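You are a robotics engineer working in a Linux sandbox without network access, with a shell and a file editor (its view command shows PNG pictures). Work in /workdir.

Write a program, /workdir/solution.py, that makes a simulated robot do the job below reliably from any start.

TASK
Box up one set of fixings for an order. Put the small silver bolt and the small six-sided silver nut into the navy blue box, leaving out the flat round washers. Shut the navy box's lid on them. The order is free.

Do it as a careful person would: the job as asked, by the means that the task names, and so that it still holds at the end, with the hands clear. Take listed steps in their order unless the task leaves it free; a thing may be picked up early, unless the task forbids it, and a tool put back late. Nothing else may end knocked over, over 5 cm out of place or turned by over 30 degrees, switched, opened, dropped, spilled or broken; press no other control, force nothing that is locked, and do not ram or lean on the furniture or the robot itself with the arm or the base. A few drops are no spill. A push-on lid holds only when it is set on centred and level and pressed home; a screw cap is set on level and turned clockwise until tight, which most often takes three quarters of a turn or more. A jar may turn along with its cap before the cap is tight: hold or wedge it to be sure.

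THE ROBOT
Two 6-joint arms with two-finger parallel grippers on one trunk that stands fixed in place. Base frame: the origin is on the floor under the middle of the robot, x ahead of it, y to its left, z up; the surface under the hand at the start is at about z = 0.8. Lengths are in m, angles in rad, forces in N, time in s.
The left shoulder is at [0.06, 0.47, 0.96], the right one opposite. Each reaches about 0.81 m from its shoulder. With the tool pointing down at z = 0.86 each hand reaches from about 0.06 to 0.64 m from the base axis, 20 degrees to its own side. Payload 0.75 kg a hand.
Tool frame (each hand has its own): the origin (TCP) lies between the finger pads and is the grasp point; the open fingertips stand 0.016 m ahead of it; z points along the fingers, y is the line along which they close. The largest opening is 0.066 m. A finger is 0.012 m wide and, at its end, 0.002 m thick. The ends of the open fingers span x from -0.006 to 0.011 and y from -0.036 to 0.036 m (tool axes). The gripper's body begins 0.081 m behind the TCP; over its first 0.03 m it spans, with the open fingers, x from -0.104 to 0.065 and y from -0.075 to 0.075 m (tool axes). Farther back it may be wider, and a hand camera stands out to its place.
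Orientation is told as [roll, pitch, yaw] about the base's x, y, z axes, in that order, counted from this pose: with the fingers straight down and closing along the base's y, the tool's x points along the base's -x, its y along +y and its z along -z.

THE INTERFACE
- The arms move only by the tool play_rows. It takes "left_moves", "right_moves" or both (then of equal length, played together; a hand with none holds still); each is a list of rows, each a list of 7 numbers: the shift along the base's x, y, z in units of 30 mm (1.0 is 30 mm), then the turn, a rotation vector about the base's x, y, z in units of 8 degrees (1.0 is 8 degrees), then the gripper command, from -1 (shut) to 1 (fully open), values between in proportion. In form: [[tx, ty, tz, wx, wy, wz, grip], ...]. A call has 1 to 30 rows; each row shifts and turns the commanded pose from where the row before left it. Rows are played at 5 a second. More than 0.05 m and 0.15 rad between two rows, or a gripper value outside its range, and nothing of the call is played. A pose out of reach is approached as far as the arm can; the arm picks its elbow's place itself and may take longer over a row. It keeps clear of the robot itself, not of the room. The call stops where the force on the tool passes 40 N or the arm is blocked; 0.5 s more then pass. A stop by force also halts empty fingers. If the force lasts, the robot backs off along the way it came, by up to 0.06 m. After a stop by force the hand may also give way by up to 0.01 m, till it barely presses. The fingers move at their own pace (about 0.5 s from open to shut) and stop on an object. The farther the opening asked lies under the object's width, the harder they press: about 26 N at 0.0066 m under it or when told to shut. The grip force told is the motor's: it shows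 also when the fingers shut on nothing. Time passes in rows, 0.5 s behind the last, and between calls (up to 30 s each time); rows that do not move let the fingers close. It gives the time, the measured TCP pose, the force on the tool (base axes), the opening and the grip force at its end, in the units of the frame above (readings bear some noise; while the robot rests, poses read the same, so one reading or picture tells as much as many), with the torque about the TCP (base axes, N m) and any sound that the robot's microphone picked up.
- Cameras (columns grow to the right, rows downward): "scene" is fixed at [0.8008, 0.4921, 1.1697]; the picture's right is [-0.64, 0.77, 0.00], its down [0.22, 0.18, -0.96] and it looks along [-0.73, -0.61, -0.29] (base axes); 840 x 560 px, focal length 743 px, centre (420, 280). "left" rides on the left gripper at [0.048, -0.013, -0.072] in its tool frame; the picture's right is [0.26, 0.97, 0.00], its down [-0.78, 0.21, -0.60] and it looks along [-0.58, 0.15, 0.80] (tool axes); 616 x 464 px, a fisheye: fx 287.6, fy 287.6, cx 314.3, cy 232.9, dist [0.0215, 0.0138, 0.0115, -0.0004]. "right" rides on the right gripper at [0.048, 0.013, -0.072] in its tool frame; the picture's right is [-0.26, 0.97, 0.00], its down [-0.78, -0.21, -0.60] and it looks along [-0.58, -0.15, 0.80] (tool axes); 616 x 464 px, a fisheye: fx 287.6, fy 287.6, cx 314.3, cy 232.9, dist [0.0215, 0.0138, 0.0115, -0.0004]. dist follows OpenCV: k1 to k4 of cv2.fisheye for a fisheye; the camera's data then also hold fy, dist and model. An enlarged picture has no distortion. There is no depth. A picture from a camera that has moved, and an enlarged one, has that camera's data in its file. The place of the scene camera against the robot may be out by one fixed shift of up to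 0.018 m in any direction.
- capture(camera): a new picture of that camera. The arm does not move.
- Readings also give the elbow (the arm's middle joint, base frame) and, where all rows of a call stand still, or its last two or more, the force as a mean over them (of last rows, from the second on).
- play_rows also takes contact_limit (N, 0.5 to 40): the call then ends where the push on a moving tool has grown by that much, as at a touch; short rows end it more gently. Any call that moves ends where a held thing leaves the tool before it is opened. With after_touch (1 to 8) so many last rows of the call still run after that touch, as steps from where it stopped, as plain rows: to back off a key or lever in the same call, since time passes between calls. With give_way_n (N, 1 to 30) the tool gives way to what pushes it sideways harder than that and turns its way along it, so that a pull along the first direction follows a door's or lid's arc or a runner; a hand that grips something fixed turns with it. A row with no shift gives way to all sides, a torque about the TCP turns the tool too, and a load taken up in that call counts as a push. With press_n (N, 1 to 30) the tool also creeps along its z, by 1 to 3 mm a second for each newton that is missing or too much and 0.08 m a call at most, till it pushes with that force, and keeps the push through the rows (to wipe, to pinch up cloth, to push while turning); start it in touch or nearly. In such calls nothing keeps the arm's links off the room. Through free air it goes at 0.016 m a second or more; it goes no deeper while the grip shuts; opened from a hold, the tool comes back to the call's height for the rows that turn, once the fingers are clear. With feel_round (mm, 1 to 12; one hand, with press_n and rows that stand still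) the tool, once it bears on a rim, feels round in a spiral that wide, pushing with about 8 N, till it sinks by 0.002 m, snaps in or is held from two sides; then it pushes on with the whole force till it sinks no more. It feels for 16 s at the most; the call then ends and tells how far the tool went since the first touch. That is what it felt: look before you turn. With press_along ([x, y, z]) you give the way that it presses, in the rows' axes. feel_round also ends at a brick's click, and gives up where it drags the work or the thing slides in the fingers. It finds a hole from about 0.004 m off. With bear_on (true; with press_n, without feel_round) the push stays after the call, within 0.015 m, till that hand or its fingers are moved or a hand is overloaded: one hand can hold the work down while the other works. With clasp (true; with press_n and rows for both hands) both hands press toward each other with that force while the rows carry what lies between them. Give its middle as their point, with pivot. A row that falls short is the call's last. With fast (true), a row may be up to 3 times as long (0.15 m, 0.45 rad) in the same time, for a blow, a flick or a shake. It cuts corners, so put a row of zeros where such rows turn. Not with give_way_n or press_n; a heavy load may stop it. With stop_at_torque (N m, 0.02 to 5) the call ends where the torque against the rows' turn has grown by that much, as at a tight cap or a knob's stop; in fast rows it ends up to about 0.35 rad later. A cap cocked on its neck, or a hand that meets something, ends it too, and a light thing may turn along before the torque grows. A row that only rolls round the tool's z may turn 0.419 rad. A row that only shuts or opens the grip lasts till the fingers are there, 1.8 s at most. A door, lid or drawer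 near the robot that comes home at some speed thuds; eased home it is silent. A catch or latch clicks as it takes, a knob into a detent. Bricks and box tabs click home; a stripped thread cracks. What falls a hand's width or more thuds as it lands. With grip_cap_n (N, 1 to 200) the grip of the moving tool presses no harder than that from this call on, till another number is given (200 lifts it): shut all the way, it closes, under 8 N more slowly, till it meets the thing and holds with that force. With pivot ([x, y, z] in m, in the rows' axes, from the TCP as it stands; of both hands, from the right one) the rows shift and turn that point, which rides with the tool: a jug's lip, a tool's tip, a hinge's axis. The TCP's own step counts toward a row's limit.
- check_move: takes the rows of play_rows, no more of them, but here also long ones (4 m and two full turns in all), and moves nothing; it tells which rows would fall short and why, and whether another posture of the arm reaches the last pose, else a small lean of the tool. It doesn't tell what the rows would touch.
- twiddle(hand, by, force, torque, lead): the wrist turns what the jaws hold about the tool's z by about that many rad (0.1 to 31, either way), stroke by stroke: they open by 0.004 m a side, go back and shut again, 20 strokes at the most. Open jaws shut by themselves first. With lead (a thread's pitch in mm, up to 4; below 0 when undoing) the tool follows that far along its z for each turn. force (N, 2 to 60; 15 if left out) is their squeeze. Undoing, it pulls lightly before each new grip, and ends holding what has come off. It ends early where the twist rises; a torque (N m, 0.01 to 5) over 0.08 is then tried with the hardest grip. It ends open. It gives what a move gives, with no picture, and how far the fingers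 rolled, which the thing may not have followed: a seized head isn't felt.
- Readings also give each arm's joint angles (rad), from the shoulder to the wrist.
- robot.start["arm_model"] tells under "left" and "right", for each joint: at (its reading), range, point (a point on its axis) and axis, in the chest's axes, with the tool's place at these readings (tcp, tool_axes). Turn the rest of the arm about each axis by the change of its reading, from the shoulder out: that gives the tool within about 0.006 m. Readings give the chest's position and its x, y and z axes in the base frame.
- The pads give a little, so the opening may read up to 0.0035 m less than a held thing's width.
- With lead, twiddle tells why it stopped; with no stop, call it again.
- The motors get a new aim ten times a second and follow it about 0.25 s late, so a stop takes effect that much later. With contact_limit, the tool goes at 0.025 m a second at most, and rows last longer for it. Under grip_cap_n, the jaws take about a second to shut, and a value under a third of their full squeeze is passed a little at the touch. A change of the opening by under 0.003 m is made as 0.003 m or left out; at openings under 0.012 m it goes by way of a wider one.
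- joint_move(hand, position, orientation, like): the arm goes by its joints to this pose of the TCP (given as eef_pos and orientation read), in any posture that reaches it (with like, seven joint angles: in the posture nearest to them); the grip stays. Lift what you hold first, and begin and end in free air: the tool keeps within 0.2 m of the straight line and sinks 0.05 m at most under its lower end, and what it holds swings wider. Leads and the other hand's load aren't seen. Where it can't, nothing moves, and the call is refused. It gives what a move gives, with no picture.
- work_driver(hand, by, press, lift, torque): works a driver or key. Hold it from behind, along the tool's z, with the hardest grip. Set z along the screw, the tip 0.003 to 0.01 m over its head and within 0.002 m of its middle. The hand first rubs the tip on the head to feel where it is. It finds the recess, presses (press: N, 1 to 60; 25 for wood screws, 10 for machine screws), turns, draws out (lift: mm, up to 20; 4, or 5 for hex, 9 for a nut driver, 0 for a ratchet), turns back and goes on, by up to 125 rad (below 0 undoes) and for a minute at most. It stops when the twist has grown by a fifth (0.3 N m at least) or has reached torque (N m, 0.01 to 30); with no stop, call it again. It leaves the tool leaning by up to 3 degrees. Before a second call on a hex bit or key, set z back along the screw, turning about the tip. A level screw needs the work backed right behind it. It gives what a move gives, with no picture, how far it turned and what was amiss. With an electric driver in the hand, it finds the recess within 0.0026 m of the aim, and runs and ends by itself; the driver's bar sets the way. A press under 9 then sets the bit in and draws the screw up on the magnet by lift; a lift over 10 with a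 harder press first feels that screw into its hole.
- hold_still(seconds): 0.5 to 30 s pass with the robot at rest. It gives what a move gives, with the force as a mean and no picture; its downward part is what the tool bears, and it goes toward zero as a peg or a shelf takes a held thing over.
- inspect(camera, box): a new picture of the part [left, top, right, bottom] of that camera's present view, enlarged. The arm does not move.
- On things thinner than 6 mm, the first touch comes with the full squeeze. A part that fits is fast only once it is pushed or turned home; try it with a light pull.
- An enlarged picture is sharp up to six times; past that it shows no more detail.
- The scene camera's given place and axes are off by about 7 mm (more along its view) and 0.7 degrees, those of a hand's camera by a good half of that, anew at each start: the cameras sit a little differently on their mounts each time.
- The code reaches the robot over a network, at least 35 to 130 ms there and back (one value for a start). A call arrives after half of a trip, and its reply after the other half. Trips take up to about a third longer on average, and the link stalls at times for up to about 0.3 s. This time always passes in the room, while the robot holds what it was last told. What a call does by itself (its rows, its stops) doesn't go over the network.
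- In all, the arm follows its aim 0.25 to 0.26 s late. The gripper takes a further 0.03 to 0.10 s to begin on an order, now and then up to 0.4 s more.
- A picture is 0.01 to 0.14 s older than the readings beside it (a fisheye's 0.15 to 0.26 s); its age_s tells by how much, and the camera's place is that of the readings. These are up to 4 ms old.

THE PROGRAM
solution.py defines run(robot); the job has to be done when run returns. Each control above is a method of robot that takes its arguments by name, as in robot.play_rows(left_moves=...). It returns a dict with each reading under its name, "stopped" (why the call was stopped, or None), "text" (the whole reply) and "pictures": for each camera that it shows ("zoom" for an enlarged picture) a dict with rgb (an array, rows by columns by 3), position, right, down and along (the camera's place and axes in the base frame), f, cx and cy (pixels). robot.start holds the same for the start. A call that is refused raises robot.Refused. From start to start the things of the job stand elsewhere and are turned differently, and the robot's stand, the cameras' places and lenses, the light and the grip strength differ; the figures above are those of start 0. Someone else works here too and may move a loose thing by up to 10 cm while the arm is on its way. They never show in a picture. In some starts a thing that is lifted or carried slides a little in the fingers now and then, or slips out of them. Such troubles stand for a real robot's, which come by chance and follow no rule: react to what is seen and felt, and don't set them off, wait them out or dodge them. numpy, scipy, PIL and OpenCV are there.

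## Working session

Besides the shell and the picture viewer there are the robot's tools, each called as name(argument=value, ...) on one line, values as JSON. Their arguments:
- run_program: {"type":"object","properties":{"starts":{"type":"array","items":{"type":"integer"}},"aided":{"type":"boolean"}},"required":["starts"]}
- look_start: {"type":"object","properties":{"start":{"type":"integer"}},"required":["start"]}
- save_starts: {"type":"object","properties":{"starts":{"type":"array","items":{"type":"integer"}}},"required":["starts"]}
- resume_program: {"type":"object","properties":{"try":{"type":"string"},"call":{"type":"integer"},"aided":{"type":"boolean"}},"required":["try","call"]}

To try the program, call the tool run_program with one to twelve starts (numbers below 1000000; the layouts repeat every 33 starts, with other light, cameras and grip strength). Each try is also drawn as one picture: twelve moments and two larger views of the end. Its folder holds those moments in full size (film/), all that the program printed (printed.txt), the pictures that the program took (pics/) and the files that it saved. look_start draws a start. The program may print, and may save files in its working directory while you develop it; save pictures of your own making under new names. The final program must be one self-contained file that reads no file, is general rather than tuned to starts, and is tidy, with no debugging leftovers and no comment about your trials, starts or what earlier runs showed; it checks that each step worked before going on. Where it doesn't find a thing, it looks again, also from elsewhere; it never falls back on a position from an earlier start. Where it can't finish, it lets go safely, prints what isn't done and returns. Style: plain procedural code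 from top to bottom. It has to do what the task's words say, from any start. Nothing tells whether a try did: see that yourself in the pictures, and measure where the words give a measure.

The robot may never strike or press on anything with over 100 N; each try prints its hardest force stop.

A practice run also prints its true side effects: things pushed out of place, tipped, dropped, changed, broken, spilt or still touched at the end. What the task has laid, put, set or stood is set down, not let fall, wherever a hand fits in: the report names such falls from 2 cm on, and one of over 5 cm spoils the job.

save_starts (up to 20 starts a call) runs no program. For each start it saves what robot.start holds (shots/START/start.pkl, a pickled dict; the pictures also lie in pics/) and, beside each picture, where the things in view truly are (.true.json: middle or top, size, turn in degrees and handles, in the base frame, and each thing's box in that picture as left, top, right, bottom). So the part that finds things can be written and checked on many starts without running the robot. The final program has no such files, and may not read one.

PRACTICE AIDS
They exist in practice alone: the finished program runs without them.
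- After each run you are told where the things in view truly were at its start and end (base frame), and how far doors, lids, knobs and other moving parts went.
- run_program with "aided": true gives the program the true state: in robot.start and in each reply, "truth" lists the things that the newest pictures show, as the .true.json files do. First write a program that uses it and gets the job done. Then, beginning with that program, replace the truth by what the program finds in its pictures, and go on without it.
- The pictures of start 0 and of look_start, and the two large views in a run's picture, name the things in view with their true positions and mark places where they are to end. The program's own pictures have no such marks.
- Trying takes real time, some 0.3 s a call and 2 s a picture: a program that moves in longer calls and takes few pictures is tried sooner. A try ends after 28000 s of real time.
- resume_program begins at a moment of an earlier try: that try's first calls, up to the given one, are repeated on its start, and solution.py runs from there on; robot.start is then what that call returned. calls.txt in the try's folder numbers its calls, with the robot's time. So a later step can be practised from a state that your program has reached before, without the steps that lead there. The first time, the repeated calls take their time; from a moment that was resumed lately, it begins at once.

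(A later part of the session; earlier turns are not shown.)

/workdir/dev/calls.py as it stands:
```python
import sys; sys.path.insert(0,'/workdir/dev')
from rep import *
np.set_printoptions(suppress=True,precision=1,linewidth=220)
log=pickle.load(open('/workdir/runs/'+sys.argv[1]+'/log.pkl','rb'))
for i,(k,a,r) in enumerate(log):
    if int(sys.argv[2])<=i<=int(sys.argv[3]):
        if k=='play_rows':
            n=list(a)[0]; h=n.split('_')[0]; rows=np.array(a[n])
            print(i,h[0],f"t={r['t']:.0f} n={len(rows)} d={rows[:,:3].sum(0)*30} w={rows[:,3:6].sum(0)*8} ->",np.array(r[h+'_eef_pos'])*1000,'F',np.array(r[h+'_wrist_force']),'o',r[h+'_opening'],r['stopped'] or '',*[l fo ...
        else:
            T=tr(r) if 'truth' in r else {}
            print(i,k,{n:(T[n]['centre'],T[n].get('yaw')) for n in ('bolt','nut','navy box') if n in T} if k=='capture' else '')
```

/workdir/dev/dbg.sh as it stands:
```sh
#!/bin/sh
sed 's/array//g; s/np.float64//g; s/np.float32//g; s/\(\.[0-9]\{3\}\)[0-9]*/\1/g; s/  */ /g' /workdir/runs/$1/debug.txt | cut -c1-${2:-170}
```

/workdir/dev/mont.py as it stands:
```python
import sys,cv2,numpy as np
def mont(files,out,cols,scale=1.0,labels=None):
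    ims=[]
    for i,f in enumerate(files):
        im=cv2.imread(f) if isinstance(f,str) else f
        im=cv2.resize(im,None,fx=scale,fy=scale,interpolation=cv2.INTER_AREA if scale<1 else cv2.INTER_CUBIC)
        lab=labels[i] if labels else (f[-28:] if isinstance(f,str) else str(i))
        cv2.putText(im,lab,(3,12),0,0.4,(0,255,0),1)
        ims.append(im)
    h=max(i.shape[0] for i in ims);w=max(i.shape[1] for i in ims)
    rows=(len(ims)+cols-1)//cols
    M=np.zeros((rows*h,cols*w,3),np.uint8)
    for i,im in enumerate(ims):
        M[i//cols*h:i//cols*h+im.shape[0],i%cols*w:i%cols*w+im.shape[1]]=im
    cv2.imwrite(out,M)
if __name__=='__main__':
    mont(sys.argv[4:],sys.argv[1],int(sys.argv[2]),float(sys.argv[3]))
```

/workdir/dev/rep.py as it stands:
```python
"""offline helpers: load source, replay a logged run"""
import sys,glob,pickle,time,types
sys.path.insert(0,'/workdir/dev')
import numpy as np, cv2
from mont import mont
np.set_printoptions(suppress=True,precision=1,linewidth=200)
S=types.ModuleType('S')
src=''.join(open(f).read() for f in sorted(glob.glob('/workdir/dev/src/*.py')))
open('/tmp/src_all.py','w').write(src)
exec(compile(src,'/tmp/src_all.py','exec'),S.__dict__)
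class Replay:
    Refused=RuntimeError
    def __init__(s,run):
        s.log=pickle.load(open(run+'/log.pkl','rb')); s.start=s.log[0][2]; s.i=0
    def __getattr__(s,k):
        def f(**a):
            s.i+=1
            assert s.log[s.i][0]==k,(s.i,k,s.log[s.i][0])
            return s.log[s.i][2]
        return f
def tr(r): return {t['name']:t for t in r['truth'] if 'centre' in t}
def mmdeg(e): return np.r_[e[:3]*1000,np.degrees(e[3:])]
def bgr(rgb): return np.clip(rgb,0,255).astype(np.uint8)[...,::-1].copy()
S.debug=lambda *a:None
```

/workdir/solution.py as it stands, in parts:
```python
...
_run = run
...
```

run_program(starts=[8,9,10,11,12,13,14], aided=true)

```text
start 8: the program ran to its end; ended at 299 s after 193 calls; force stops 0; side effects: none; picture: runs/012_start8/film.png
truly, at the start (base frame, m): bolt middle [0.4, 0.14, 0.804], turned -90.0 degrees; navy box top [0.341, -0.024, 0.803], turned 104.0 degrees; nut middle [0.431, 0.003, 0.802], turned 24.0 degrees; navy box lid middle [0.28, -0.039, 0.882], turned to 110.0 degrees (shut 0.0, open 150.0); navy box middle [0.341, -0.024, 0.818], turned 104.0 degrees; box long tuck flap B middle [0.62, 0.267, 0.83], turned to 90.0 degrees (shut 90.0, open 0.0); washer middle [0.593, 0.297, 0.801], turned -90.0 degrees; box front wall middle [0.619, 0.334, 0.829], turned to 90.0 degrees (shut 90.0, open 0.0); box side wall B middle [0.663, 0.218, 0.826], turned to 88.0 degrees (shut 90.0, open 0.0); box inner wall middle [0.626, 0.334, 0.83], turned to 180.0 degrees (shut 180.0, open 0.0); cardboard offcut middle [0.525, -0.3, 0.801], turned -80.0 degrees
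truly, at the end (base frame, m): bolt middle [0.34, 0.012, 0.809], turned 160.0 degrees; navy box top [0.339, -0.026, 0.803], turned 104.0 degrees; nut middle [0.346, -0.048, 0.806], turned 10.0 degrees; navy box lid middle [0.341, -0.026, 0.837], turned to -0.0 degrees (shut 0.0, open 150.0); parcel scale tare button middle [0.519, -0.475, 0.819], slid to -0.0 (shut 0.0, open 0.002); cardboard offcut middle [0.525, -0.3, 0.801], turned -80.0 degrees; parcel scale middle [0.605, -0.42, 0.809], turned -90.0 degrees; box front wall middle [0.619, 0.334, 0.829], turned to 90.0 degrees (shut 90.0, open 0.0); packing slip middle [0.535, -0.595, 0.8], turned -87.0 degrees; cardboard offcut middle [0.586, -0.302, 0.801], turned 15.0 degrees; washer middle [0.593, 0.297, 0.801], turned -90.0 degrees; box inner wall middle [0.626, 0.334, 0.83], turned to 180.0 degrees (shut 180.0, open 0.0); box long tuck flap B middle [0.62, 0.267, 0.83], turned to 90.0 degrees (shut 90.0, open 0.0); box side wall A middle [0.674, 0.445, 0.826], turned to 89.0 degrees (shut 90.0, open 0.0)
truly, parts that move: navy box lid turns from 0 (shut) to 150 (open) degrees: 110 at the start, -0 to 110 on the way, -0 at the end; box long tuck flap B turns from 90 (shut) to 0 (open) degrees: 90 at the start, 90 to 90 on the way, 90 at the end; box front wall turns from 90 (shut) to 0 (open) degrees: 90 at the start, 90 to 90 on the way, 90 at the end; box side wall B turns from 90 (shut) to 0 (open) degrees: 88 at the start, 88 to 88 on the way, 88 at the end; box inner wall turns from 180 (shut) to 0 (open) degrees: 180 at the start, 180 to 180 on the way, 180 at the end; second blank short tuck flap A turns from 90 (shut) to 0 (open) degrees: -0 at the start, -0 to -0 on the way, -0 at the end; third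 blank short tuck flap A turns from 90 (shut) to 0 (open) degrees: 0 at the start, 0 to 0 on the way, 0 at the end; top blank short tuck flap A turns from 90 (shut) to 0 (open) degrees: 2.5 at the start, 2.5 to 2.5 on the way, 2.5 at the end
The bolt and the nut are in the navy box, and its lid is shut.

start 9: the program ran to its end; ended at 254 s after 166 calls; force stops 0; side effects: none; picture: runs/012_start9/film.png
truly, at the start (base frame, m): bolt middle [0.4, 0.04, 0.804], turned -90.0 degrees; navy box top [0.364, -0.216, 0.803], turned 128.0 degrees; nut middle [0.423, -0.042, 0.802], turned 41.0 degrees; navy box lid middle [0.315, -0.255, 0.882], turned to 110.0 degrees (shut 0.0, open 150.0); navy box middle [0.364, -0.216, 0.818], turned 128.0 degrees; washer middle [0.593, 0.197, 0.801], turned -90.0 degrees; cardboard offcut middle [0.525, -0.4, 0.801], turned -80.0 degrees; box side wall B middle [0.663, 0.118, 0.826], turned to 88.0 degrees (shut 90.0, open 0.0); box front wall middle [0.619, 0.234, 0.829], turned to 90.0 degrees (shut 90.0, open 0.0)
truly, at the end (base frame, m): bolt middle [0.383, -0.231, 0.809], turned -56.0 degrees; navy box top [0.362, -0.218, 0.803], turned 128.0 degrees; nut middle [0.35, -0.193, 0.806], turned 35.0 degrees; navy box lid middle [0.363, -0.216, 0.837], turned to -0.0 degrees (shut 0.0, open 150.0); navy box middle [0.362, -0.218, 0.818], turned 128.0 degrees; cardboard offcut middle [0.525, -0.4, 0.801], turned -80.0 degrees; parcel scale tare button middle [0.519, -0.575, 0.819], slid to -0.0 (shut 0.0, open 0.002); cardboard offcut middle [0.585, -0.402, 0.801], turned 15.0 degrees; parcel scale middle [0.605, -0.52, 0.809], turned -90.0 degrees; box front wall middle [0.619, 0.234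, 0.829], turned to 90.0 degrees (shut 90.0, open 0.0); box inner wall middle [0.626, 0.233, 0.83], turned to 180.0 degrees (shut 180.0, open 0.0)
truly, parts that move: navy box lid turns from 0 (shut) to 150 (open) degrees: 110 at the start, -0 to 110 on the way, -0 at the end; box side wall B turns from 90 (shut) to 0 (open) degrees: 88 at the start, 88 to 88 on the way, 88 at the end; box front wall turns from 90 (shut) to 0 (open) degrees: 90 at the start, 90 to 90 on the way, 90 at the end; parcel scale tare button slides from 0 (shut) to 2 (open) mm: -0 at the start, -0 to -0 on the way, -0 at the end; box inner wall turns from 180 (shut) to 0 (open) degrees: 180 at the start, 180 to 180 on the way, 180 at the end; second blank lid flap A turns from 90 (shut) to 0 (open) degrees: 0 at the start, 0 to 0 on the way, 0 at the end; third blank lid flap A turns from 90 (shut) to 0 (open) degrees: 0 at the start, 0 to 0 on the way, 0 at the end; top blank lid flap A turns from 90 (shut) to 0 (open) degrees: 3 at the start, 3 to 3 on the way, 3 at the end
The bolt and the nut are in the navy box, and its lid is shut.

start 10: the program ran to its end; ended at 220 s after 139 calls; force stops 0; side effects: none; picture: runs/012_start10/film.png
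truly, at the start (base frame, m): bolt middle [0.4, 0.09, 0.804], turned -90.0 degrees; navy box top [0.323, -0.087, 0.803], turned 158.0 degrees; nut middle [0.278, 0.143, 0.802], turned 96.0 degrees; navy box lid middle [0.3, -0.145, 0.882], turned to 110.0 degrees (shut 0.0, open 150.0); navy box middle [0.323, -0.087, 0.818], turned 158.0 degrees; box long tuck flap B middle [0.62, 0.217, 0.83], turned to 90.0 degrees (shut 90.0, open 0.0); washer middle [0.593, 0.247, 0.801], turned -90.0 degrees; box side wall B middle [0.663, 0.168, 0.826], turned to 88.0 degrees (shut 90.0, open 0.0); cardboard offcut middle [0.525, -0.35, 0.801], turned -80.0 degrees; box front wall middle [0.619, 0.284, 0.829], turned to 90.0 degrees (shut 90.0, open 0.0); box inner wall middle [0.626, 0.284, 0.83], turned to 180.0 degrees (shut 180.0, open 0.0); small zip bag middle [0.642, -0.133, 0.81], its own corners [[0.617, -0.182, 0.81], [0.676, -0.176, 0.811], [0.667, -0.086, 0.81], [0.608, -0.092, 0.809]], 100% lying open; small zip bag middle [0.642, -0.126, 0.807], its own corners [[0.615, -0.174, 0.807], [0.675, -0.17, 0.808], [0.669, -0.081, 0.808], [0.609, -0.085, 0.807]], 100% lying open; small zip bag middle [0.642, -0.119, 0.805], its own corners [[0.609, -0.164, 0.805], [0.669, -0.168, 0.806], [0.675, -0.078, 0.805], [0.615, -0.074, 0.805]], 100% lying open; small zip bag middle [0.642, -0.113, 0.804], its own corners [[0.616, -0.162, 0.803], [0.676, -0.157, 0.803], [0.668, -0.067, 0.804], [0.609, -0.072, 0.804]], 100% lying open; small zip bag middle [0.642, -0.106, 0.802], its own corners [[0.612, -0.153, 0.802], [0.672, -0.153, 0.802], [0.672, -0.063, 0.803], [0.612, -0.063, 0.803]], 100% lying open
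truly, at the end (base frame, m): bolt middle [0.35, -0.108, 0.809], turned 169.0 degrees; navy box top [0.322, -0.086, 0.803], turned 158.0 degrees; nut middle [0.3, -0.078, 0.806], turned 71.0 degrees; navy box lid middle [0.323, -0.084, 0.837], turned to -0.0 degrees (shut 0.0, open 150.0); cardboard offcut middle [0.525, -0.35, 0.801], turned -80.0 degrees; parcel scale tare button middle [0.519, -0.525, 0.819], slid to -0.0 (shut 0.0, open 0.002); cardboard offcut middle [0.586, -0.352, 0.801], turned 15.0 degrees; parcel scale middle [0.605, -0.47, 0.809], turned -90.0 degrees; navy box middle [0.322, -0.086, 0.818], turned 158.0 degrees; box front wall middle [0.619, 0.284, 0.829], turned to 90.0 degrees (shut 90.0, open 0.0); packing slip middle [0.535, -0.645, 0.8], turned -87.0 degrees; box inner wall middle [0.626, 0.284, 0.83], turned to 180.0 degrees (shut 180.0, open 0.0); washer middle [0.593, 0.247, 0.801], turned -90.0 degrees; box long tuck flap B middle [0.62, 0.217, 0.83], turned to 90.0 degrees (shut 90.0, open 0.0)
truly, parts that move: navy box lid turns from 0 (shut) to 150 (open) degrees: 110 at the start, -0 to 110 on the way, -0 at the end; box long tuck flap B turns from 90 (shut) to 0 (open) degrees: 90 at the start, 90 to 90 on the way, 90 at the end; box side wall B turns from 90 (shut) to 0 (open) degrees: 88 at the start, 88 to 88 on the way, 88 at the end; box front wall turns from 90 (shut) to 0 (open) degrees: 90 at the start, 90 to 90 on the way, 90 at the end; box inner wall turns from 180 (shut) to 0 (open) degrees: 180 at the start, 180 to 180 on the way, 180 at the end; parcel scale tare button slides from 0 (shut) to 2 (open) mm: -0 at the start, -0 to -0 on the way, -0 at the end; box lid flap B turns from 90 (shut) to 0 (open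) degrees: 47 at the start, 47 to 47 on the way, 47 at the end; box short tuck flap B turns from 90 (shut) to 0 (open) degrees: -3 at the start, -3 to -3 on the way, -3 at the end
The bolt and the nut are in the navy box, and its lid is shut.

start 11: the program ran to its end; ended at 394 s after 231 calls; force stops 2, the hardest at 40 N; side effects: navy box was pushed out of place; picture: runs/012_start11/film.png
truly, at the start (base frame, m): bolt middle [0.4, 0.09, 0.804], turned -90.0 degrees; navy box top [0.302, -0.057, 0.803], turned -113.0 degrees; nut middle [0.345, 0.096, 0.802], turned -58.0 degrees; navy box lid middle [0.36, -0.081, 0.882], turned to 110.0 degrees (shut 0.0, open 150.0); navy box middle [0.302, -0.057, 0.818], turned -113.0 degrees; cardboard offcut middle [0.525, -0.35, 0.801], turned -80.0 degrees; washer middle [0.593, 0.247, 0.801], turned -90.0 degrees; small zip bag middle [0.642, -0.133, 0.81], its own corners [[0.617, -0.182, 0.81], [0.676, -0.176, 0.811], [0.667, -0.086, 0.81], [0.608, -0.092, 0.809]], 100% lying open; small zip bag middle [0.642, -0.126, 0.807], its own corners [[0.615, -0.174, 0.807], [0.675, -0.17, 0.808], [0.669, -0.081, 0.808], [0.609, -0.085, 0.807]], 100% lying open; small zip bag middle [0.642, -0.119, 0.805], its own corners [[0.609, -0.164, 0.805], [0.669, -0.168, 0.806], [0.675, -0.078, 0.805], [0.615, -0.074, 0.805]], 100% lying open; small zip bag middle [0.642, -0.113, 0.804], its own corners [[0.616, -0.162, 0.803], [0.676, -0.157, 0.803], [0.668, -0.067, 0.804], [0.609, -0.072, 0.804]], 100% lying open; small zip bag middle [0.642, -0.106, 0.802], its own corners [[0.612, -0.153, 0.802], [0.672, -0.153, 0.802], [0.672, -0.063, 0.803], [0.612, -0.063, 0.803]], 100% lying open; uppermost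 zip bag middle [0.655, -0.119, 0.814], its own corners [[0.629, -0.168, 0.816], [0.689, -0.163, 0.816], [0.681, -0.073, 0.812], [0.621, -0.079, 0.812]], 100% lying open; small zip bag middle [0.655, -0.1, 0.811], its own corners [[0.626, -0.147, 0.812], [0.686, -0.145, 0.813], [0.684, -0.055, 0.809], [0.624, -0.057, 0.809]], 100% lying open; small zip bag middle [0.655, -0.093, 0.808], its own corners [[0.623, -0.138, 0.808], [0.683, -0.141, 0.808], [0.687, -0.051, 0.807], [0.627, -0.048, 0.807]], 100% lying open; small zip bag middle [0.655, -0.132, 0.804], its own corners [[0.63, -0.182, 0.803], [0.69, -0.175, 0.804], [0.68, -0.086, 0.804], [0.62, -0.093, 0.804]], 100% lying open
truly, at the end (base frame, m): bolt middle [0.243, -0.153, 0.809], turned 37.0 degrees; navy box top [0.251, -0.158, 0.803], turned -116.0 degrees; nut middle [0.275, -0.142, 0.806], turned -115.0 degrees; navy box lid middle [0.249, -0.157, 0.837], turned to -0.0 degrees (shut 0.0, open 150.0); cardboard offcut middle [0.525, -0.35, 0.801], turned -80.0 degrees; parcel scale tare button middle [0.519, -0.525, 0.819], slid to -0.0 (shut 0.0, open 0.002); navy box middle [0.251, -0.158, 0.818], turned -116.0 degrees; cardboard offcut middle [0.586, -0.352, 0.801], turned 15.0 degrees; parcel scale middle [0.605, -0.47, 0.809], turned -90.0 degrees; box front wall middle [0.619, 0.284, 0.829], turned to 90.0 degrees (shut 90.0, open 0.0); packing slip middle [0.535, -0.645, 0.8], turned -87.0 degrees; box inner wall middle [0.626, 0.284, 0.83], turned to 180.0 degrees (shut 180.0, open 0.0); washer middle [0.593, 0.247, 0.801], turned -90.0 degrees; box long tuck flap B middle [0.62, 0.217, 0.83], turned to 90.0 degrees (shut 90.0, open 0.0)
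truly, parts that move: navy box lid turns from 0 (shut) to 150 (open) degrees: 110 at the start, -0 to 115 on the way, -0 at the end; box side wall B turns from 90 (shut) to 0 (open) degrees: 88 at the start, 88 to 88 on the way, 88 at the end; box front wall turns from 90 (shut) to 0 (open) degrees: 90 at the start, 90 to 90 on the way, 90 at the end; box inner wall turns from 180 (shut) to 0 (open) degrees: 180 at the start, 180 to 180 on the way, 180 at the end; box long tuck flap B turns from 90 (shut) to 0 (open) degrees: 90 at the start, 90 to 90 on the way, 90 at the end; parcel scale tare button slides from 0 (shut) to 2 (open) mm: -0 at the start, -0 to -0 on the way, -0 at the end; second blank short tuck flap A turns from 90 (shut) to 0 (open) degrees: -0 at the start, -0 to -0 on the way, -0 at the end; third blank short tuck flap A turns from 90 (shut) to 0 (open) degrees: 0 at the start, 0 to 0 on the way, 0 at the end
Move stopped: stopped in row 2 (left hand): the force on the tool passed its limit at 40 N (the readings are from after the stop) (hand on the other arm); the commanded pose is now the measured one
Move stopped: stopped in row 5 (left hand): the force on the tool passed its limit at 40 N (the readings are from after the stop) (hand on the other arm); the commanded pose is now the measured one
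The bolt and the nut are in the navy box, and its lid is shut.

start 12: the program ran to its end; ended at 227 s after 136 calls; force stops 0; side effects: none; picture: runs/012_start12/film.png
truly, at the start (base frame, m): bolt middle [0.4, 0.14, 0.804], turned -90.0 degrees; navy box top [0.374, -0.091, 0.803], turned 70.0 degrees; nut middle [0.414, 0.062, 0.802], turned -72.0 degrees; navy box lid middle [0.315, -0.07, 0.882], turned to 110.0 degrees (shut 0.0, open 150.0); navy box middle [0.374, -0.091, 0.818], turned 70.0 degrees; cardboard offcut middle [0.525, -0.3, 0.801], turned -80.0 degrees; cardboard offcut middle [0.586, -0.302, 0.801], turned 15.0 degrees
truly, at the end (base frame, m): bolt middle [0.393, -0.068, 0.809], turned -79.0 degrees; navy box top [0.374, -0.091, 0.803], turned 70.0 degrees; nut middle [0.369, -0.116, 0.806], turned -137.0 degrees; navy box lid middle [0.376, -0.092, 0.837], turned to -0.0 degrees (shut 0.0, open 150.0); parcel scale tare button middle [0.519, -0.475, 0.819], slid to -0.0 (shut 0.0, open 0.002); cardboard offcut middle [0.525, -0.3, 0.801], turned -80.0 degrees; parcel scale middle [0.605, -0.42, 0.809], turned -90.0 degrees; packing slip middle [0.535, -0.595, 0.8], turned -87.0 degrees; cardboard offcut middle [0.586, -0.302, 0.801], turned 15.0 degrees; navy box middle [0.374, -0.091, 0.818], turned 70.0 degrees; box front wall middle [0.619, 0.334, 0.829], turned to 90.0 degrees (shut 90.0, open 0.0); washer middle [0.593, 0.297, 0.801], turned -90.0 degrees; box inner wall middle [0.626, 0.334, 0.83], turned to 180.0 degrees (shut 180.0, open 0.0); box long tuck flap B middle [0.62, 0.267, 0.83], turned to 90.0 degrees (shut 90.0, open 0.0)
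truly, parts that move: navy box lid turns from 0 (shut) to 150 (open) degrees: 110 at the start, -0 to 110 on the way, -0 at the end; parcel scale tare button slides from 0 (shut) to 2 (open) mm: -0 at the start, -0 to -0 on the way, -0 at the end; box side wall B turns from 90 (shut) to 0 (open) degrees: 88 at the start, 88 to 88 on the way, 88 at the end; box long tuck flap B turns from 90 (shut) to 0 (open) degrees: 90 at the start, 90 to 90 on the way, 90 at the end; box front wall turns from 90 (shut) to 0 (open) degrees: 90 at the start, 90 to 90 on the way, 90 at the end; box inner wall turns from 180 (shut) to 0 (open) degrees: 180 at the start, 180 to 180 on the way, 180 at the end; second blank lid flap A turns from 90 (shut) to 0 (open) degrees: 0 at the start, 0 to 0 on the way, 0 at the end; second blank short tuck flap A turns from 90 (shut) to 0 (open) degrees: -0 at the start, -0 to -0 on the way, -0 at the end
The bolt and the nut are in the navy box, and its lid is shut.

start 13: the program ran to its end; ended at 218 s after 142 calls; force stops 0; side effects: none; picture: runs/012_start13/film.png
truly, at the start (base frame, m): bolt middle [0.4, 0.09, 0.804], turned -90.0 degrees; navy box top [0.382, -0.049, 0.803], turned 84.0 degrees; nut middle [0.338, 0.172, 0.802], turned 52.0 degrees; navy box lid middle [0.32, -0.042, 0.882], turned to 110.0 degrees (shut 0.0, open 150.0); navy box middle [0.382, -0.049, 0.818], turned 84.0 degrees; washer middle [0.593, 0.247, 0.801], turned -90.0 degrees; box front wall middle [0.619, 0.284, 0.829], turned to 90.0 degrees (shut 90.0, open 0.0); box inner wall middle [0.626, 0.284, 0.83], turned to 180.0 degrees (shut 180.0, open 0.0); second blank lid flap A middle [0.547, 0.489, 0.963], turned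 to 0.0 degrees (shut 90.0, open 0.0); third blank lid flap A middle [0.549, 0.488, 0.959], turned to 0.0 degrees (shut 90.0, open 0.0); top blank lid flap A middle [0.549, 0.493, 0.967], turned to 3.0 degrees (shut 90.0, open 0.0); box side wall B middle [0.663, 0.168, 0.826], turned to 88.0 degrees (shut 90.0, open 0.0); cardboard offcut middle [0.525, -0.35, 0.801], turned -80.0 degrees; small zip bag middle [0.642, -0.133, 0.81], its own corners [[0.617, -0.182, 0.81], [0.676, -0.176, 0.811], [0.667, -0.086, 0.81], [0.608, -0.092, 0.809]], 100% lying open; small zip bag middle [0.642, -0.126, 0.807], its own corners [[0.615, -0.174, 0.807], [0.675, -0.17, 0.808], [0.669, -0.081, 0.808], [0.609, -0.085, 0.807]], 100% lying open; small zip bag middle [0.642, -0.119, 0.805], its own corners [[0.609, -0.164, 0.805], [0.669, -0.168, 0.806], [0.675, -0.078, 0.805], [0.615, -0.074, 0.805]], 100% lying open
truly, at the end (base frame, m): bolt middle [0.394, -0.075, 0.809], turned -76.0 degrees; navy box top [0.382, -0.05, 0.803], turned 84.0 degrees; nut middle [0.389, -0.025, 0.806], turned 105.0 degrees; navy box lid middle [0.384, -0.05, 0.837], turned to -0.0 degrees (shut 0.0, open 150.0); cardboard offcut middle [0.525, -0.35, 0.801], turned -80.0 degrees; parcel scale tare button middle [0.519, -0.525, 0.819], slid to -0.0 (shut 0.0, open 0.002); cardboard offcut middle [0.586, -0.352, 0.801], turned 15.0 degrees; parcel scale middle [0.605, -0.47, 0.809], turned -90.0 degrees; box front wall middle [0.619, 0.284, 0.829], turned to 90.0 degrees (shut 90.0, open 0.0); box inner wall middle [0.626, 0.284, 0.83], turned to 180.0 degrees (shut 180.0, open 0.0); washer middle [0.593, 0.247, 0.801], turned -90.0 degrees; packing slip middle [0.535, -0.645, 0.8], turned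 -87.0 degrees; box long tuck flap B middle [0.62, 0.217, 0.83], turned to 90.0 degrees (shut 90.0, open 0.0); navy box middle [0.382, -0.05, 0.818], turned 84.0 degrees
truly, parts that move: navy box lid turns from 0 (shut) to 150 (open) degrees: 110 at the start, -0 to 110 on the way, -0 at the end; box front wall turns from 90 (shut) to 0 (open) degrees: 90 at the start, 90 to 90 on the way, 90 at the end; box inner wall turns from 180 (shut) to 0 (open) degrees: 180 at the start, 180 to 180 on the way, 180 at the end; second blank lid flap A turns from 90 (shut) to 0 (open) degrees: 0 at the start, 0 to 0 on the way, 0 at the end; third blank lid flap A turns from 90 (shut) to 0 (open) degrees: 0 at the start, 0 to 0 on the way, 0 at the end; top blank lid flap A turns from 90 (shut) to 0 (open) degrees: 3 at the start, 3 to 3 on the way, 3 at the end; box side wall B turns from 90 (shut) to 0 (open) degrees: 88 at the start, 88 to 88 on the way, 88 at the end; box lid flap B turns from 90 (shut) to 0 (open) degrees: 47 at the start, 47 to 47 on the way, 47 at the end
The bolt and the nut are in the navy box, and its lid is shut.

start 14: the program ran to its end; ended at 223 s after 141 calls; force stops 0; side effects: none; picture: runs/012_start14/film.png
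truly, at the start (base frame, m): bolt middle [0.4, 0.04, 0.804], turned -90.0 degrees; navy box top [0.312, -0.145, 0.803], turned -129.0 degrees; nut middle [0.263, -0.03, 0.802], turned 79.0 degrees; navy box lid middle [0.361, -0.184, 0.882], turned to 110.0 degrees (shut 0.0, open 150.0); navy box middle [0.312, -0.145, 0.818], turned -129.0 degrees; cardboard offcut middle [0.525, -0.4, 0.801], turned -80.0 degrees; cardboard offcut middle [0.586, -0.402, 0.801], turned 15.0 degrees; parcel scale tare button middle [0.519, -0.575, 0.819], slid to -0.0 (shut 0.0, open 0.002); small zip bag middle [0.642, -0.183, 0.81], its own corners [[0.617, -0.232, 0.81], [0.676, -0.226, 0.811], [0.667, -0.136, 0.81], [0.608, -0.142, 0.809]], 100% lying open
truly, at the end (base frame, m): bolt middle [0.287, -0.162, 0.809], turned 19.0 degrees; navy box top [0.311, -0.146, 0.803], turned -129.0 degrees; nut middle [0.324, -0.129, 0.806], turned 114.0 degrees; navy box lid middle [0.31, -0.145, 0.837], turned to -0.0 degrees (shut 0.0, open 150.0); cardboard offcut middle [0.525, -0.4, 0.801], turned -80.0 degrees; navy box middle [0.311, -0.146, 0.818], turned -129.0 degrees; parcel scale tare button middle [0.519, -0.575, 0.819], slid to -0.0 (shut 0.0, open 0.002); cardboard offcut middle [0.586, -0.402, 0.801], turned 15.0 degrees; parcel scale middle [0.605, -0.52, 0.809], turned -90.0 degrees; box front wall middle [0.619, 0.234, 0.829], turned to 90.0 degrees (shut 90.0, open 0.0); box inner wall middle [0.626, 0.234, 0.83], turned to 180.0 degrees (shut 180.0, open 0.0)
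truly, parts that move: navy box lid turns from 0 (shut) to 150 (open) degrees: 110 at the start, -0 to 110 on the way, -0 at the end; parcel scale tare button slides from 0 (shut) to 2 (open) mm: -0 at the start, -0 to -0 on the way, -0 at the end; box long tuck flap B turns from 90 (shut) to 0 (open) degrees: 90 at the start, 90 to 90 on the way, 90 at the end; box front wall turns from 90 (shut) to 0 (open) degrees: 90 at the start, 90 to 90 on the way, 90 at the end; box inner wall turns from 180 (shut) to 0 (open) degrees: 180 at the start, 180 to 180 on the way, 180 at the end; box side wall B turns from 90 (shut) to 0 (open) degrees: 88 at the start, 88 to 88 on the way, 88 at the end; second blank lid flap A turns from 90 (shut) to 0 (open) degrees: 0 at the start, 0 to 0 on the way, 0 at the end; third blank lid flap A turns from 90 (shut) to 0 (open) degrees: 0 at the start, 0 to 0 on the way, 0 at the end
The bolt and the nut are in the navy box, and its lid is shut.
```

```bash
cd /workdir; python3 dev/summ.py 012 t | cut -c1-1100 | sed -n '1p;3p;5p;7,8p;9p;11p;13p'; dev/dbg.sh 012_start11 150 | grep "pose"; python3 dev/calls.py 012_start11 0 300 | grep -B4 -A3 "stopped" | cut -c1-200
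```

```text
012_start8 16:box0.85/1.90 [b1:.87] | 20:L c0.0  [b1:.83] [b1:.61] down(-1,-1,0.8) o4 drop c0.2 set(0,2,-1) 59:BOXCHK(25.2,0.89) 73:box0.72/1.89 [b1:.89] 81:BOXCHK(24.7,0.95) 94:box0.71/1.89 [n6:.9] | 99:R c0.4  [n6:.81] [n6:.75] down(1,1,0.3) o9 drop c0.1 131:BOXCHK(25.7,0.91) 147:box0.88/1.90 drop c0.1 set(-0,0,0) [b1:.89 n6:.91] <174 heard: thud> lid(2,2,1) 192:box0.89/0.00
012_start9 16:box0.87/1.90 [b1:.89] | 20:R c0.8  23:BOXCHK(44.0,0.82) 37:box0.78/1.89 [b1:.87] | 42:R c0.9  [b1:.81] [b1:.62] down(0,1,0.3) o4 drop c0.1 set(0,1,0) [b1:.87] [n6:.85] | 88:R c0.1  [n6:.88] [n6:.81] down(-0,-1,-0.1) o9 drop c0.1 set(-1,-1,-2) [n6:.92 b1:.88] 136:BOXCHK(7.5,0.50) lid(2,1,-1) 165:box0.88/0.00
012_start10 16:box0.88/1.90 [n6:.92] | 20:L c0.0  [n6:.91] [n6:.9] down(-0,0,0.0) o8 drop c0.3 set(1,0,-3) [n6:.89] [b1:.88] | 67:L c0.1  [b1:.84] [b1:.61] down(-1,0,0.2) o4 drop c0.6 set(2,0,0) [n6:.89 b1:.82] lid(2,2,1) 138:box0.85/0.00
012_start11 16:box0.88/1.87 [n6:.92] | 20:L c0.1  [n6:.88] [n6:.85] down(-1,1,0.7) o9 drop c0.2 set(0,-0,-1) 59:BOXCHK(20.6,0.88) 75:box0.47/1.90 91:box0.70/1.90 [n6:.9] [b1:.81] | 101:L c0.1  [b1:.81] [b1:.59] down(0,0,0.2) o4 drop c0.2 128:BOXCHK(105.3,0.88) 145:box0.95/1.98 drop c0.6 149:BOXCHK(15.3,0.68) set(-0,1,-1) [b1:.77 n6:.91] lid(138,19,69) 203:box0.94/1.98 <211 heard: thud> lid(1,1,1) 230:box0.90/0.00
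     0:olt[400,90,804] 0:nut[345,96,802] 0:box[302,-57,818] 43:nut[318,-36,869] 59:nut[323,-41,806] 128:olt[298,-87,839] 128:nut[277,-140,806] 128:box[253,-155,818] 133:olt[227,-41,933] 133:box[252,-158,818] 138:olt[487,158,964] 142:olt[287,407,1021] 149:olt[249,-143,846] 167:olt[244,-153,809]
012_start12 16:box0.73/1.90 [n6:.91] | 20:R c2.3  [n6:.84] [n6:.81] down(-1,-0,1.5) o9 drop c0.2 set(1,-0,-0) [n6:.89] [b1:.87] | 68:L c0.0  [b1:.82] [b1:.59] down(-1,1,-0.5) o4 drop c2.8 set(1,1,-0) [n6:.89 b1:.9] <116 heard: thud> lid(-0,1,-0) 135:box0.82/0.00
012_start13 16:box0.87/1.90 [n6:.91] | 20:L c0.0  [n6:.91] [n6:.9] down(0,0,0.2) o9 drop c1.1 set(-2,2,1) [n6:.91] [b1:.88] | 66:L c0.1  [b1:.84] [b1:.61] down(0,0,0.6) o4 drop c1.4 set(-1,-0,-1) [b1:.92 n6:.9] lid(1,2,0) 141:box0.92/0.00
012_start14 16:box0.94/1.91 [n6:.91] | 20:R c0.0  [n6:.95] [n6:.92] down(0,-1,0.3) o8 drop c0.2 set(0,0,-1) [n6:.92] [b1:.89] | 69:R c0.8  [b1:.86] [b1:.65] down(-1,0,0.3) o4 drop c0.1 set(-0,-0,-1) [b1:.92 n6:.93] <121 heard: thud> lid(0,0,-0) 140:box0.93/0.00
20 left {'pose': ([ 0.350, 0.104 , 0.8 , 0. , -0. , 0.015 ]), 'opening': 0.026, 'slant': False, 'cost': (0.066)} True
40 drop {'pose': ([ 0.328, -0.031, 0.811, -0.139, -0.241, -0.824]), 'opening': 0.019, 'slant': False, 'cost': (0.239)}
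101 left {'pose': ([ 0.401 , 0.097, 0.8 , 0. , -0. , -0. ]), 'opening': 0.026, 'slant': False, 'cost': (0.055)} True
125 drop {'pose': ([ 0.307, -0.075, 0.811, -0.139, -0.241, -0.822]), 'opening': 0.019, 'slant': False, 'cost': (0.242)}
145 drop {'pose': ([ 0.267, -0.128, 0.811, -0.241, -0.139, -0.449]), 'opening': 0.019, 'slant': False, 'cost': (0.558)}
160 l t=255 n=3 d=[-0.2  0.3 -3.9] w=[-0.  -0.   0.2] -> [ 261.3 -119.3  827.5] F [  4.7 -11.1   2.8] o 0.0044 
161 l t=257 n=4 d=[0. 0. 0.] w=[0. 0. 0.] -> [ 261.3 -119.1  827.4] F [-4.6 13.8 -0.2] o 0.0194 
162 l t=258 n=2 d=[-3.   0.4  1.3] w=[ 0.9  3.3 -1.3] -> [ 256.6 -119.1  831.6] F [-11.5  30.7  -0.2] o 0.0194 
163 l t=260 n=10 d=[ -0.8   2.2 143.9] w=[-8.1 -2.8  0.1] -> [ 252.3 -116.6  929.5] F [ -7.7  21.  -23.7] o 0.0194 
164 l t=262 n=21 d=[ 25.3 530.9  55.9] w=[23.  13.4 23.9] -> [ 249.1 -116.3  934.4] F [-11.2  32.3  -8.6] o 0.0194 stopped in row 2 (left hand): the force on the tool passed its limit at 40 N (the rea
165 r t=263 n=11 d=[-143.4  -47.6    0.7] w=[  1.8  -0.4 -52.2] -> [ 373.1 -123.7 1009.6] F [25.6  8.4 10.7] o 0.0643 
166 r t=264 n=2 d=[0. 0. 0.] w=[0. 0. 0.] -> [ 373.  -123.9 1009.6] F [25.4  8.7 10.8] o 0.0643 
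167 capture {'bolt': ([0.244, -0.153, 0.809], 36.0), 'nut': ([0.276, -0.143, 0.806], -115.0), 'navy box': ([0.252, -0.158, 0.818], -116.0)}
168 inspect 
169 l t=267 n=5 d=[-0.2  0.6 29.8] w=[-2.3 -0.7  0.1] -> [ 225.4 -121.1  930.6] F [ -4.2 -18.1  -7.3] o 0.0194 
170 l t=268 n=4 d=[-0.3  0.9 37.1] w=[-3.3 -1.1  0.2] -> [ 222.5 -121.3  937.4] F [ -8.4  -4.2 -20.1] o 0.0194 
171 l t=270 n=21 d=[ 37.2 528.8  55.8] w=[23.8  7.9 24.6] -> [209.5 -92.4 940.2] F [-9.7 27.  -7.7] o 0.0194 stopped in row 5 (left hand): the force on the tool passed its limit at 40 N (the readings 
172 r t=273 n=16 d=[105.7 -50.3  -9.5] w=[  5.2  -1.2 -83.8] -> [ 459.7 -160.9 1008.8] F [-7.7 -5.5 -2.6] o 0.0143 
173 capture {'bolt': ([0.244, -0.153, 0.809], 36.0), 'nut': ([0.276, -0.143, 0.806], -115.0), 'navy box': ([0.252, -0.158, 0.818], -116.0)}
174 r t=276 n=8 d=[  3.8  -4.6 -67.2] w=[-0.2  0.3 -0.3] -> [ 464.  -167.6  946.3] F [2.1 1.3 5.7] o 0.0143 
```

View /workdir/runs/012_start11/film.png

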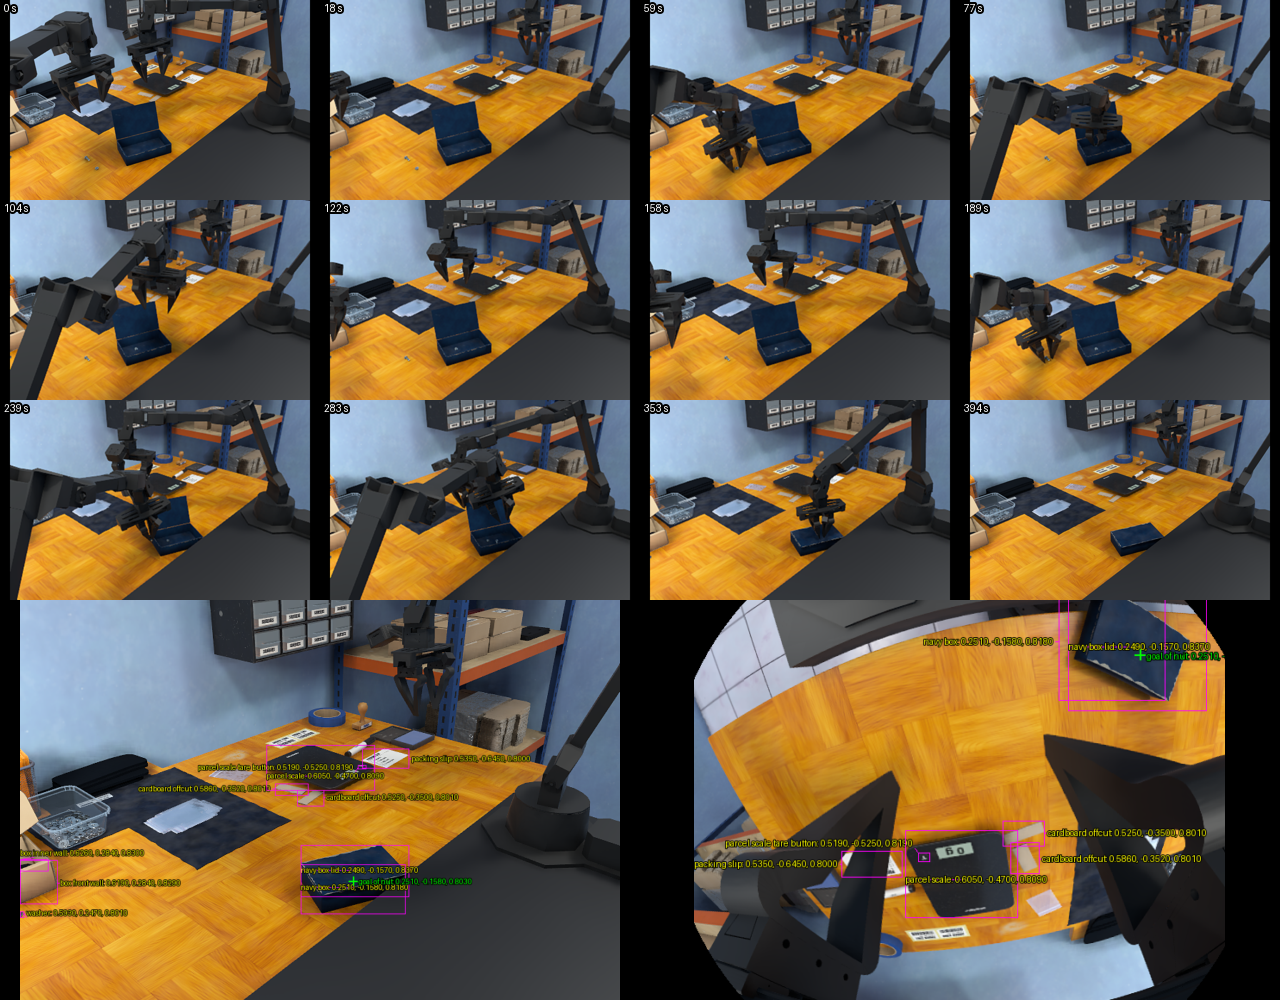

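```bash
cd /workdir; python3 dev/calls.py 012_start11 119 128 | cut -c1-160; cat > dev/looks.py <<'E'
"""replay with the run's own program, report each look's correction; stores state"""
import sys,os; os.environ['OMP_NUM_THREADS']='1'; os.environ['OPENBLAS_NUM_THREADS']='1'; sys.path.insert(0,'/workdir/dev')
from rep import *
run='/workdir/runs/'+sys.argv[1]; last=int(sys.argv[2])
M=types.ModuleType('M'); exec(open(run+'/solution.py').read(),M.__dict__); M.debug=lambda *a:None; M.enlarge=M._enlarge
R=Replay(run); lk,mg,mt=M.look,M.match_grain,M.map_table; N=[]; out={'looks':[]}
def match(*a): p=mg(*a); N.append(len(p)); return p
def mapt(views):
    g=mt(views); out['views']=[{**v,'arm':dict(v['arm'])} for v in views]; out['grain']=g
    for v in views: print('survey',v['arm']['name'][0],mmdeg(v['told']).round(),mmdeg(v['pose']-v['told']))
    return g
def look(robot,arm,grain):
    N.clear(); before=dict(arm); v=lk(robot,arm,grain); out['looks'].append((R.i,before,{**v,'arm':dict(arm)}))
    print(R.i,arm['name'][0],N,mmdeg(v['told']).round(),mmdeg(arm['error']))
    if R.i>=last: raise KeyboardInterrupt
    return v
M.look,M.match_grain,M.map_table=look,match,mapt
try: M._run(R)
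except KeyboardInterrupt: pass
pickle.dump(out,open(run+'/looks.pkl','wb'))
E
(python3 dev/looks.py 012_start8 131 > /tmp/l8.txt &  python3 dev/looks.py 012_start9 45 > /tmp/l9.txt; python3 dev/looks.py 012_start11 128 > /tmp/l11.txt; wait); sed 's/  */ /g; s/\. / /g' /tmp/l8.txt
```

```text
119 l t=190 n=2 d=[ 0.  0. -2.] w=[0. 0. 0.] -> [405.2 106.  817.5] F [-11.4  12.6   5.7] o 0.0258 
120 l t=191 n=2 d=[ 0.  0. -2.] w=[0. 0. 0.] -> [405.2 105.9 817.5] F [-3.6  3.4  8.4] o 0.0255 
121 l t=192 n=2 d=[ 0.  0. -2.] w=[0. 0. 0.] -> [405.2 105.9 817.5] F [-3.5  3.7 11.7] o 0.0255 
122 l t=193 n=2 d=[0. 0. 6.] w=[0. 0. 0.] -> [405.2 105.9 817.4] F [-7.8  7.9  6.5] o 0.0255 
123 l t=194 n=4 d=[0. 0. 0.] w=[0. 0. 0.] -> [405.7 105.5 817.2] F [ 3.5 -5.2  5.6] o 0.0044 
124 l t=195 n=2 d=[-2.  -1.5  1.7] w=[-2.   4.7 -0.4] -> [402.7 104.7 818.6] F [-14.7  14.1   1.9] o 0.0044 
125 l t=197 n=3 d=[ 0.  0. 32.] w=[0. 0. 0.] -> [398.3 108.5 827.4] F [-1.4  0.2 -9.2] o 0.0044 
126 l t=200 n=16 d=[ -97.9 -171.    -0.2] w=[ -6.1 -14.3 -47. ] -> [307.5 -65.6 847.6] F [-11.   27.3  -1.3] o 0.0044 
127 l t=201 n=1 d=[0. 0. 0.] w=[0. 0. 0.] -> [307.5 -65.7 847.6] F [-11.1  28.7  -0.5] o 0.0044 
128 capture {'bolt': ([0.298, -0.087, 0.839], -137.0), 'nut': ([0.277, -0.14, 0.806], -115.0), 'navy box': ([0.253, -0.155, 0.818], -116.0)}
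survey l [ 317 158 1044 1 0 0.] [-1.9 1.6 -1.1 -2 0.3 0.7]
survey l [ 258 116 1043 0 -0 -0.] [-2.3 2.3 -0.8 -1.9 0.6 0.7]
survey l [ 408 114 1020 -0 -0 -0.] [-2.1 2.2 -0.8 -2 0.1 0.6]
survey l [439 279 991 0 1 -0.] [-0.9 0.9 -1 -1.9 -0.5 0.9]
survey l [ 291 408 1041 -0 0 -0.] [ 0.8 0.2 -1.7 -1.9 -0.9 0.8]
survey r [ 261 -127 1089 -1 0 0.] [ 4.2 -4.8 -0.4 -2.4 3 -0.9]
survey r [ 258 -65 1041 -0 0 0.] [ 5.3 -5.9 -0.2 -2.7 2.8 -1 ]
survey r [ 409 -101 1020 0 -0 -0.] [ 1.3 -4.6 -0.4 -1.7 3.3 -0.9]
survey r [ 440 -279 990 -0 2 0.] [-2.3 1 -0 -0.2 3.7 -1.3]
survey r [ 291 -409 1041 0 0 0.] [-2.3 7.2 -0.7 0.7 3.7 -1.3]
19 l [88, 92] [401 146 987 1 2 -44.] [-1.1 4 -1 -2 0.1 0.8]
22 l [98, 93] [401 141 979 2 -0 0.] [-2.1 1.7 -0.9 -2 0.1 0.7]
24 l [97, 95] [400 143 876 1 -0 0.] [-2 1.6 0 -1.9 0.1 1.2]
26 l [84, 89] [401 143 838 2 -0 0.] [-1.5 1.5 0.6 -2 0 1.3]
30 l [87, 86] [401 144 810 2 0 -1.] [-1.7 1.8 1 -2 0 1.4]
44 l [91, 98] [345 10 861 -2 6 14.] [-1.8 1.4 1 -1.9 0.4 1 ]
59 r [2] [343 -27 984 -1 -2 59.] [-2.3 7.2 -0.7 0.7 3.7 -1.3]
63 l [100, 90] [218 111 985 2 1 -67.] [-0.3 4.4 -0.8 -1.7 0.8 1 ]
66 l [103, 92] [364 41 985 1 -0 -55.] [-0.6 4.8 -0.7 -1.9 0.5 0.6]
70 r [8] [264 -48 986 -1 -3 66.] [-2.3 7.2 -0.7 0.7 3.7 -1.3]
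73 r [1] [387 -59 984 -0 -3 54.] [-2.3 7.2 -0.7 0.7 3.7 -1.3]
76 r [4] [343 -29 984 -1 -2 59.] [-2.3 7.2 -0.7 0.7 3.7 -1.3]
81 l [87, 85] [396 50 983 1 0 -51.] [-0.7 4.7 -0.7 -1.9 0.4 0.5]
84 l [106, 85] [211 125 979 3 1 -67.] [-0.5 4.4 -1.1 -1.7 0.8 1 ]
87 l [105, 92] [369 46 985 1 0 -55.] [-0.7 4.8 -1 -1.9 0.5 0.6]
91 r [6] [259 -25 986 -1 -3 68.] [-2.3 7.2 -0.7 0.7 3.7 -1.3]
94 r [1] [370 -53 986 -0 -3 56.] [-2.3 7.2 -0.7 0.7 3.7 -1.3]
98 l [97, 89] [396 49 985 2 1 -51.] [-1.1 5 -1 -1.9 0.3 0.5]
102 r [5] [436 -3 975 8 -20 24.] [-2.3 7.2 -0.7 0.7 3.7 -1.3]
104 r [34, 33] [436 -1 875 6 -18 25.] [ 3.3 -12.3 1.1 0.2 3.5 -1.6]
107 r [96, 111] [432 21 835 6 -18 25.] [ 5.5 -10.1 -4.8 -2.6 2.6 -2.2]
112 r [93, 89] [429 19 818 9 -17 26.] [ 5.6 -10.1 -4.9 -2.6 2.5 -2.2]
131 r [82, 84] [339 -12 846 1 7 13.] [ 4 -6.7 2.7 -2 3.1 -1.4]
```

```bash
cd /workdir; cat > dev/lag.py <<'E'
import sys; sys.path.insert(0,'/workdir/dev')
from rep import *
import collections
for run in sorted(glob.glob('/workdir/runs/'+sys.argv[1])):
    log=pickle.load(open(run+'/log.pkl','rb')); aim={h:np.array(log[0][2][h+'_eef_pos']) for h in S.SIDE}; L={h:[] for h in aim}; notes=[]
    for i,(k,a,r) in enumerate(log):
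        if k=='play_rows':
            n=list(a)[0]; h=n.split('_')[0]; aim[h]+=np.array(a[n])[:,:3].sum(0)*0.03
            if r['stopped']: aim[h]=np.array(r[h+'_eef_pos'])
            L[h].append((i,*((r[h+'_eef_pos']-aim[h])*1000)))
            for l in r['text'].split('\n'):
                if not l.startswith(('t:','left_','right_','chest','heard')) and 'allow a turn' not in l: notes.append((i,l[:int(sys.argv[2])]))
    print(run.split('/')[-1],{h:np.percentile(np.array(L[h])[:,3],[0,50,100]).round().tolist() for h in L},notes[:4])
    if len(sys.argv)>3: print([(int(l[0]),int(l[3])) for l in L[sys.argv[3]]][:60])
E
python3 dev/lag.py 012_start11 400 left; python3 dev/lag.py '0[01][29]_*' 60
```

```text
012_start11 {'left': [-72.0, -22.0, 9.0], 'right': [-106.0, -1.0, 73.0]} [(67, 'left hand out of reach, approached as far as the arm can: row 1 (row 1: the arm is stretched; short by 0.014 m and 0.0 rad)'), (71, 'left hand out of reach, approached as far as the arm can: row 1 (row 1: the arm is stretched; short by 0.014 m and 0.087 rad)'), (77, 'left hand out of reach, approached as far as the arm can: row 11 (row 11: the arm is stretched; short by 0.017 m and 0.052 rad)'), (80, 'left hand out of reach, approached as far as the arm can: row 6 (row 6: the arm is stretched; short by 0.029 m and 0.07 rad)')]
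[(9, 3), (11, 3), (13, -8), (15, 2), (17, 2), (18, 2), (21, 5), (23, 5), (25, 5), (28, 6), (29, 6), (32, 2), (33, 3), (34, 5), (35, 7), (36, 9), (37, 3), (38, 3), (39, -16), (40, -15), (41, 0), (42, 0), (44, 1), (45, 5), (46, 5), (47, 1), (48, 3), (49, 3), (50, 2), (51, 4), (52, 4), (53, 3), (54, -23), (55, -20), (56, 3), (61, 1), (62, 1), (64, 0), (65, 0), (67, -39), (71, -33), (72, -40), (77, -16), (78, -17), (80, -17), (81, -17), (83, -72), (87, -46), (88, -50), (92, -50), (98, -32), (99, -32), (102, -29), (103, -30), (104, -46), (106, -25), (108, -34), (111, -28), (112, -29), (113, -28)]Traceback (most recent call last):
  File "/workdir/dev/lag.py", line 5, in <module>
    log=pickle.load(open(run+'/log.pkl','rb')); aim={h:np.array(log[0][2][h+'_eef_pos']) for h in S.SIDE}; L={h:[] for h in aim}; notes=[]
                    ~~~~^^^^^^^^^^^^^^^^^^^^^
FileNotFoundError: [Errno 2] No such file or directory: '/workdir/runs/002_start0/log.pkl'
```

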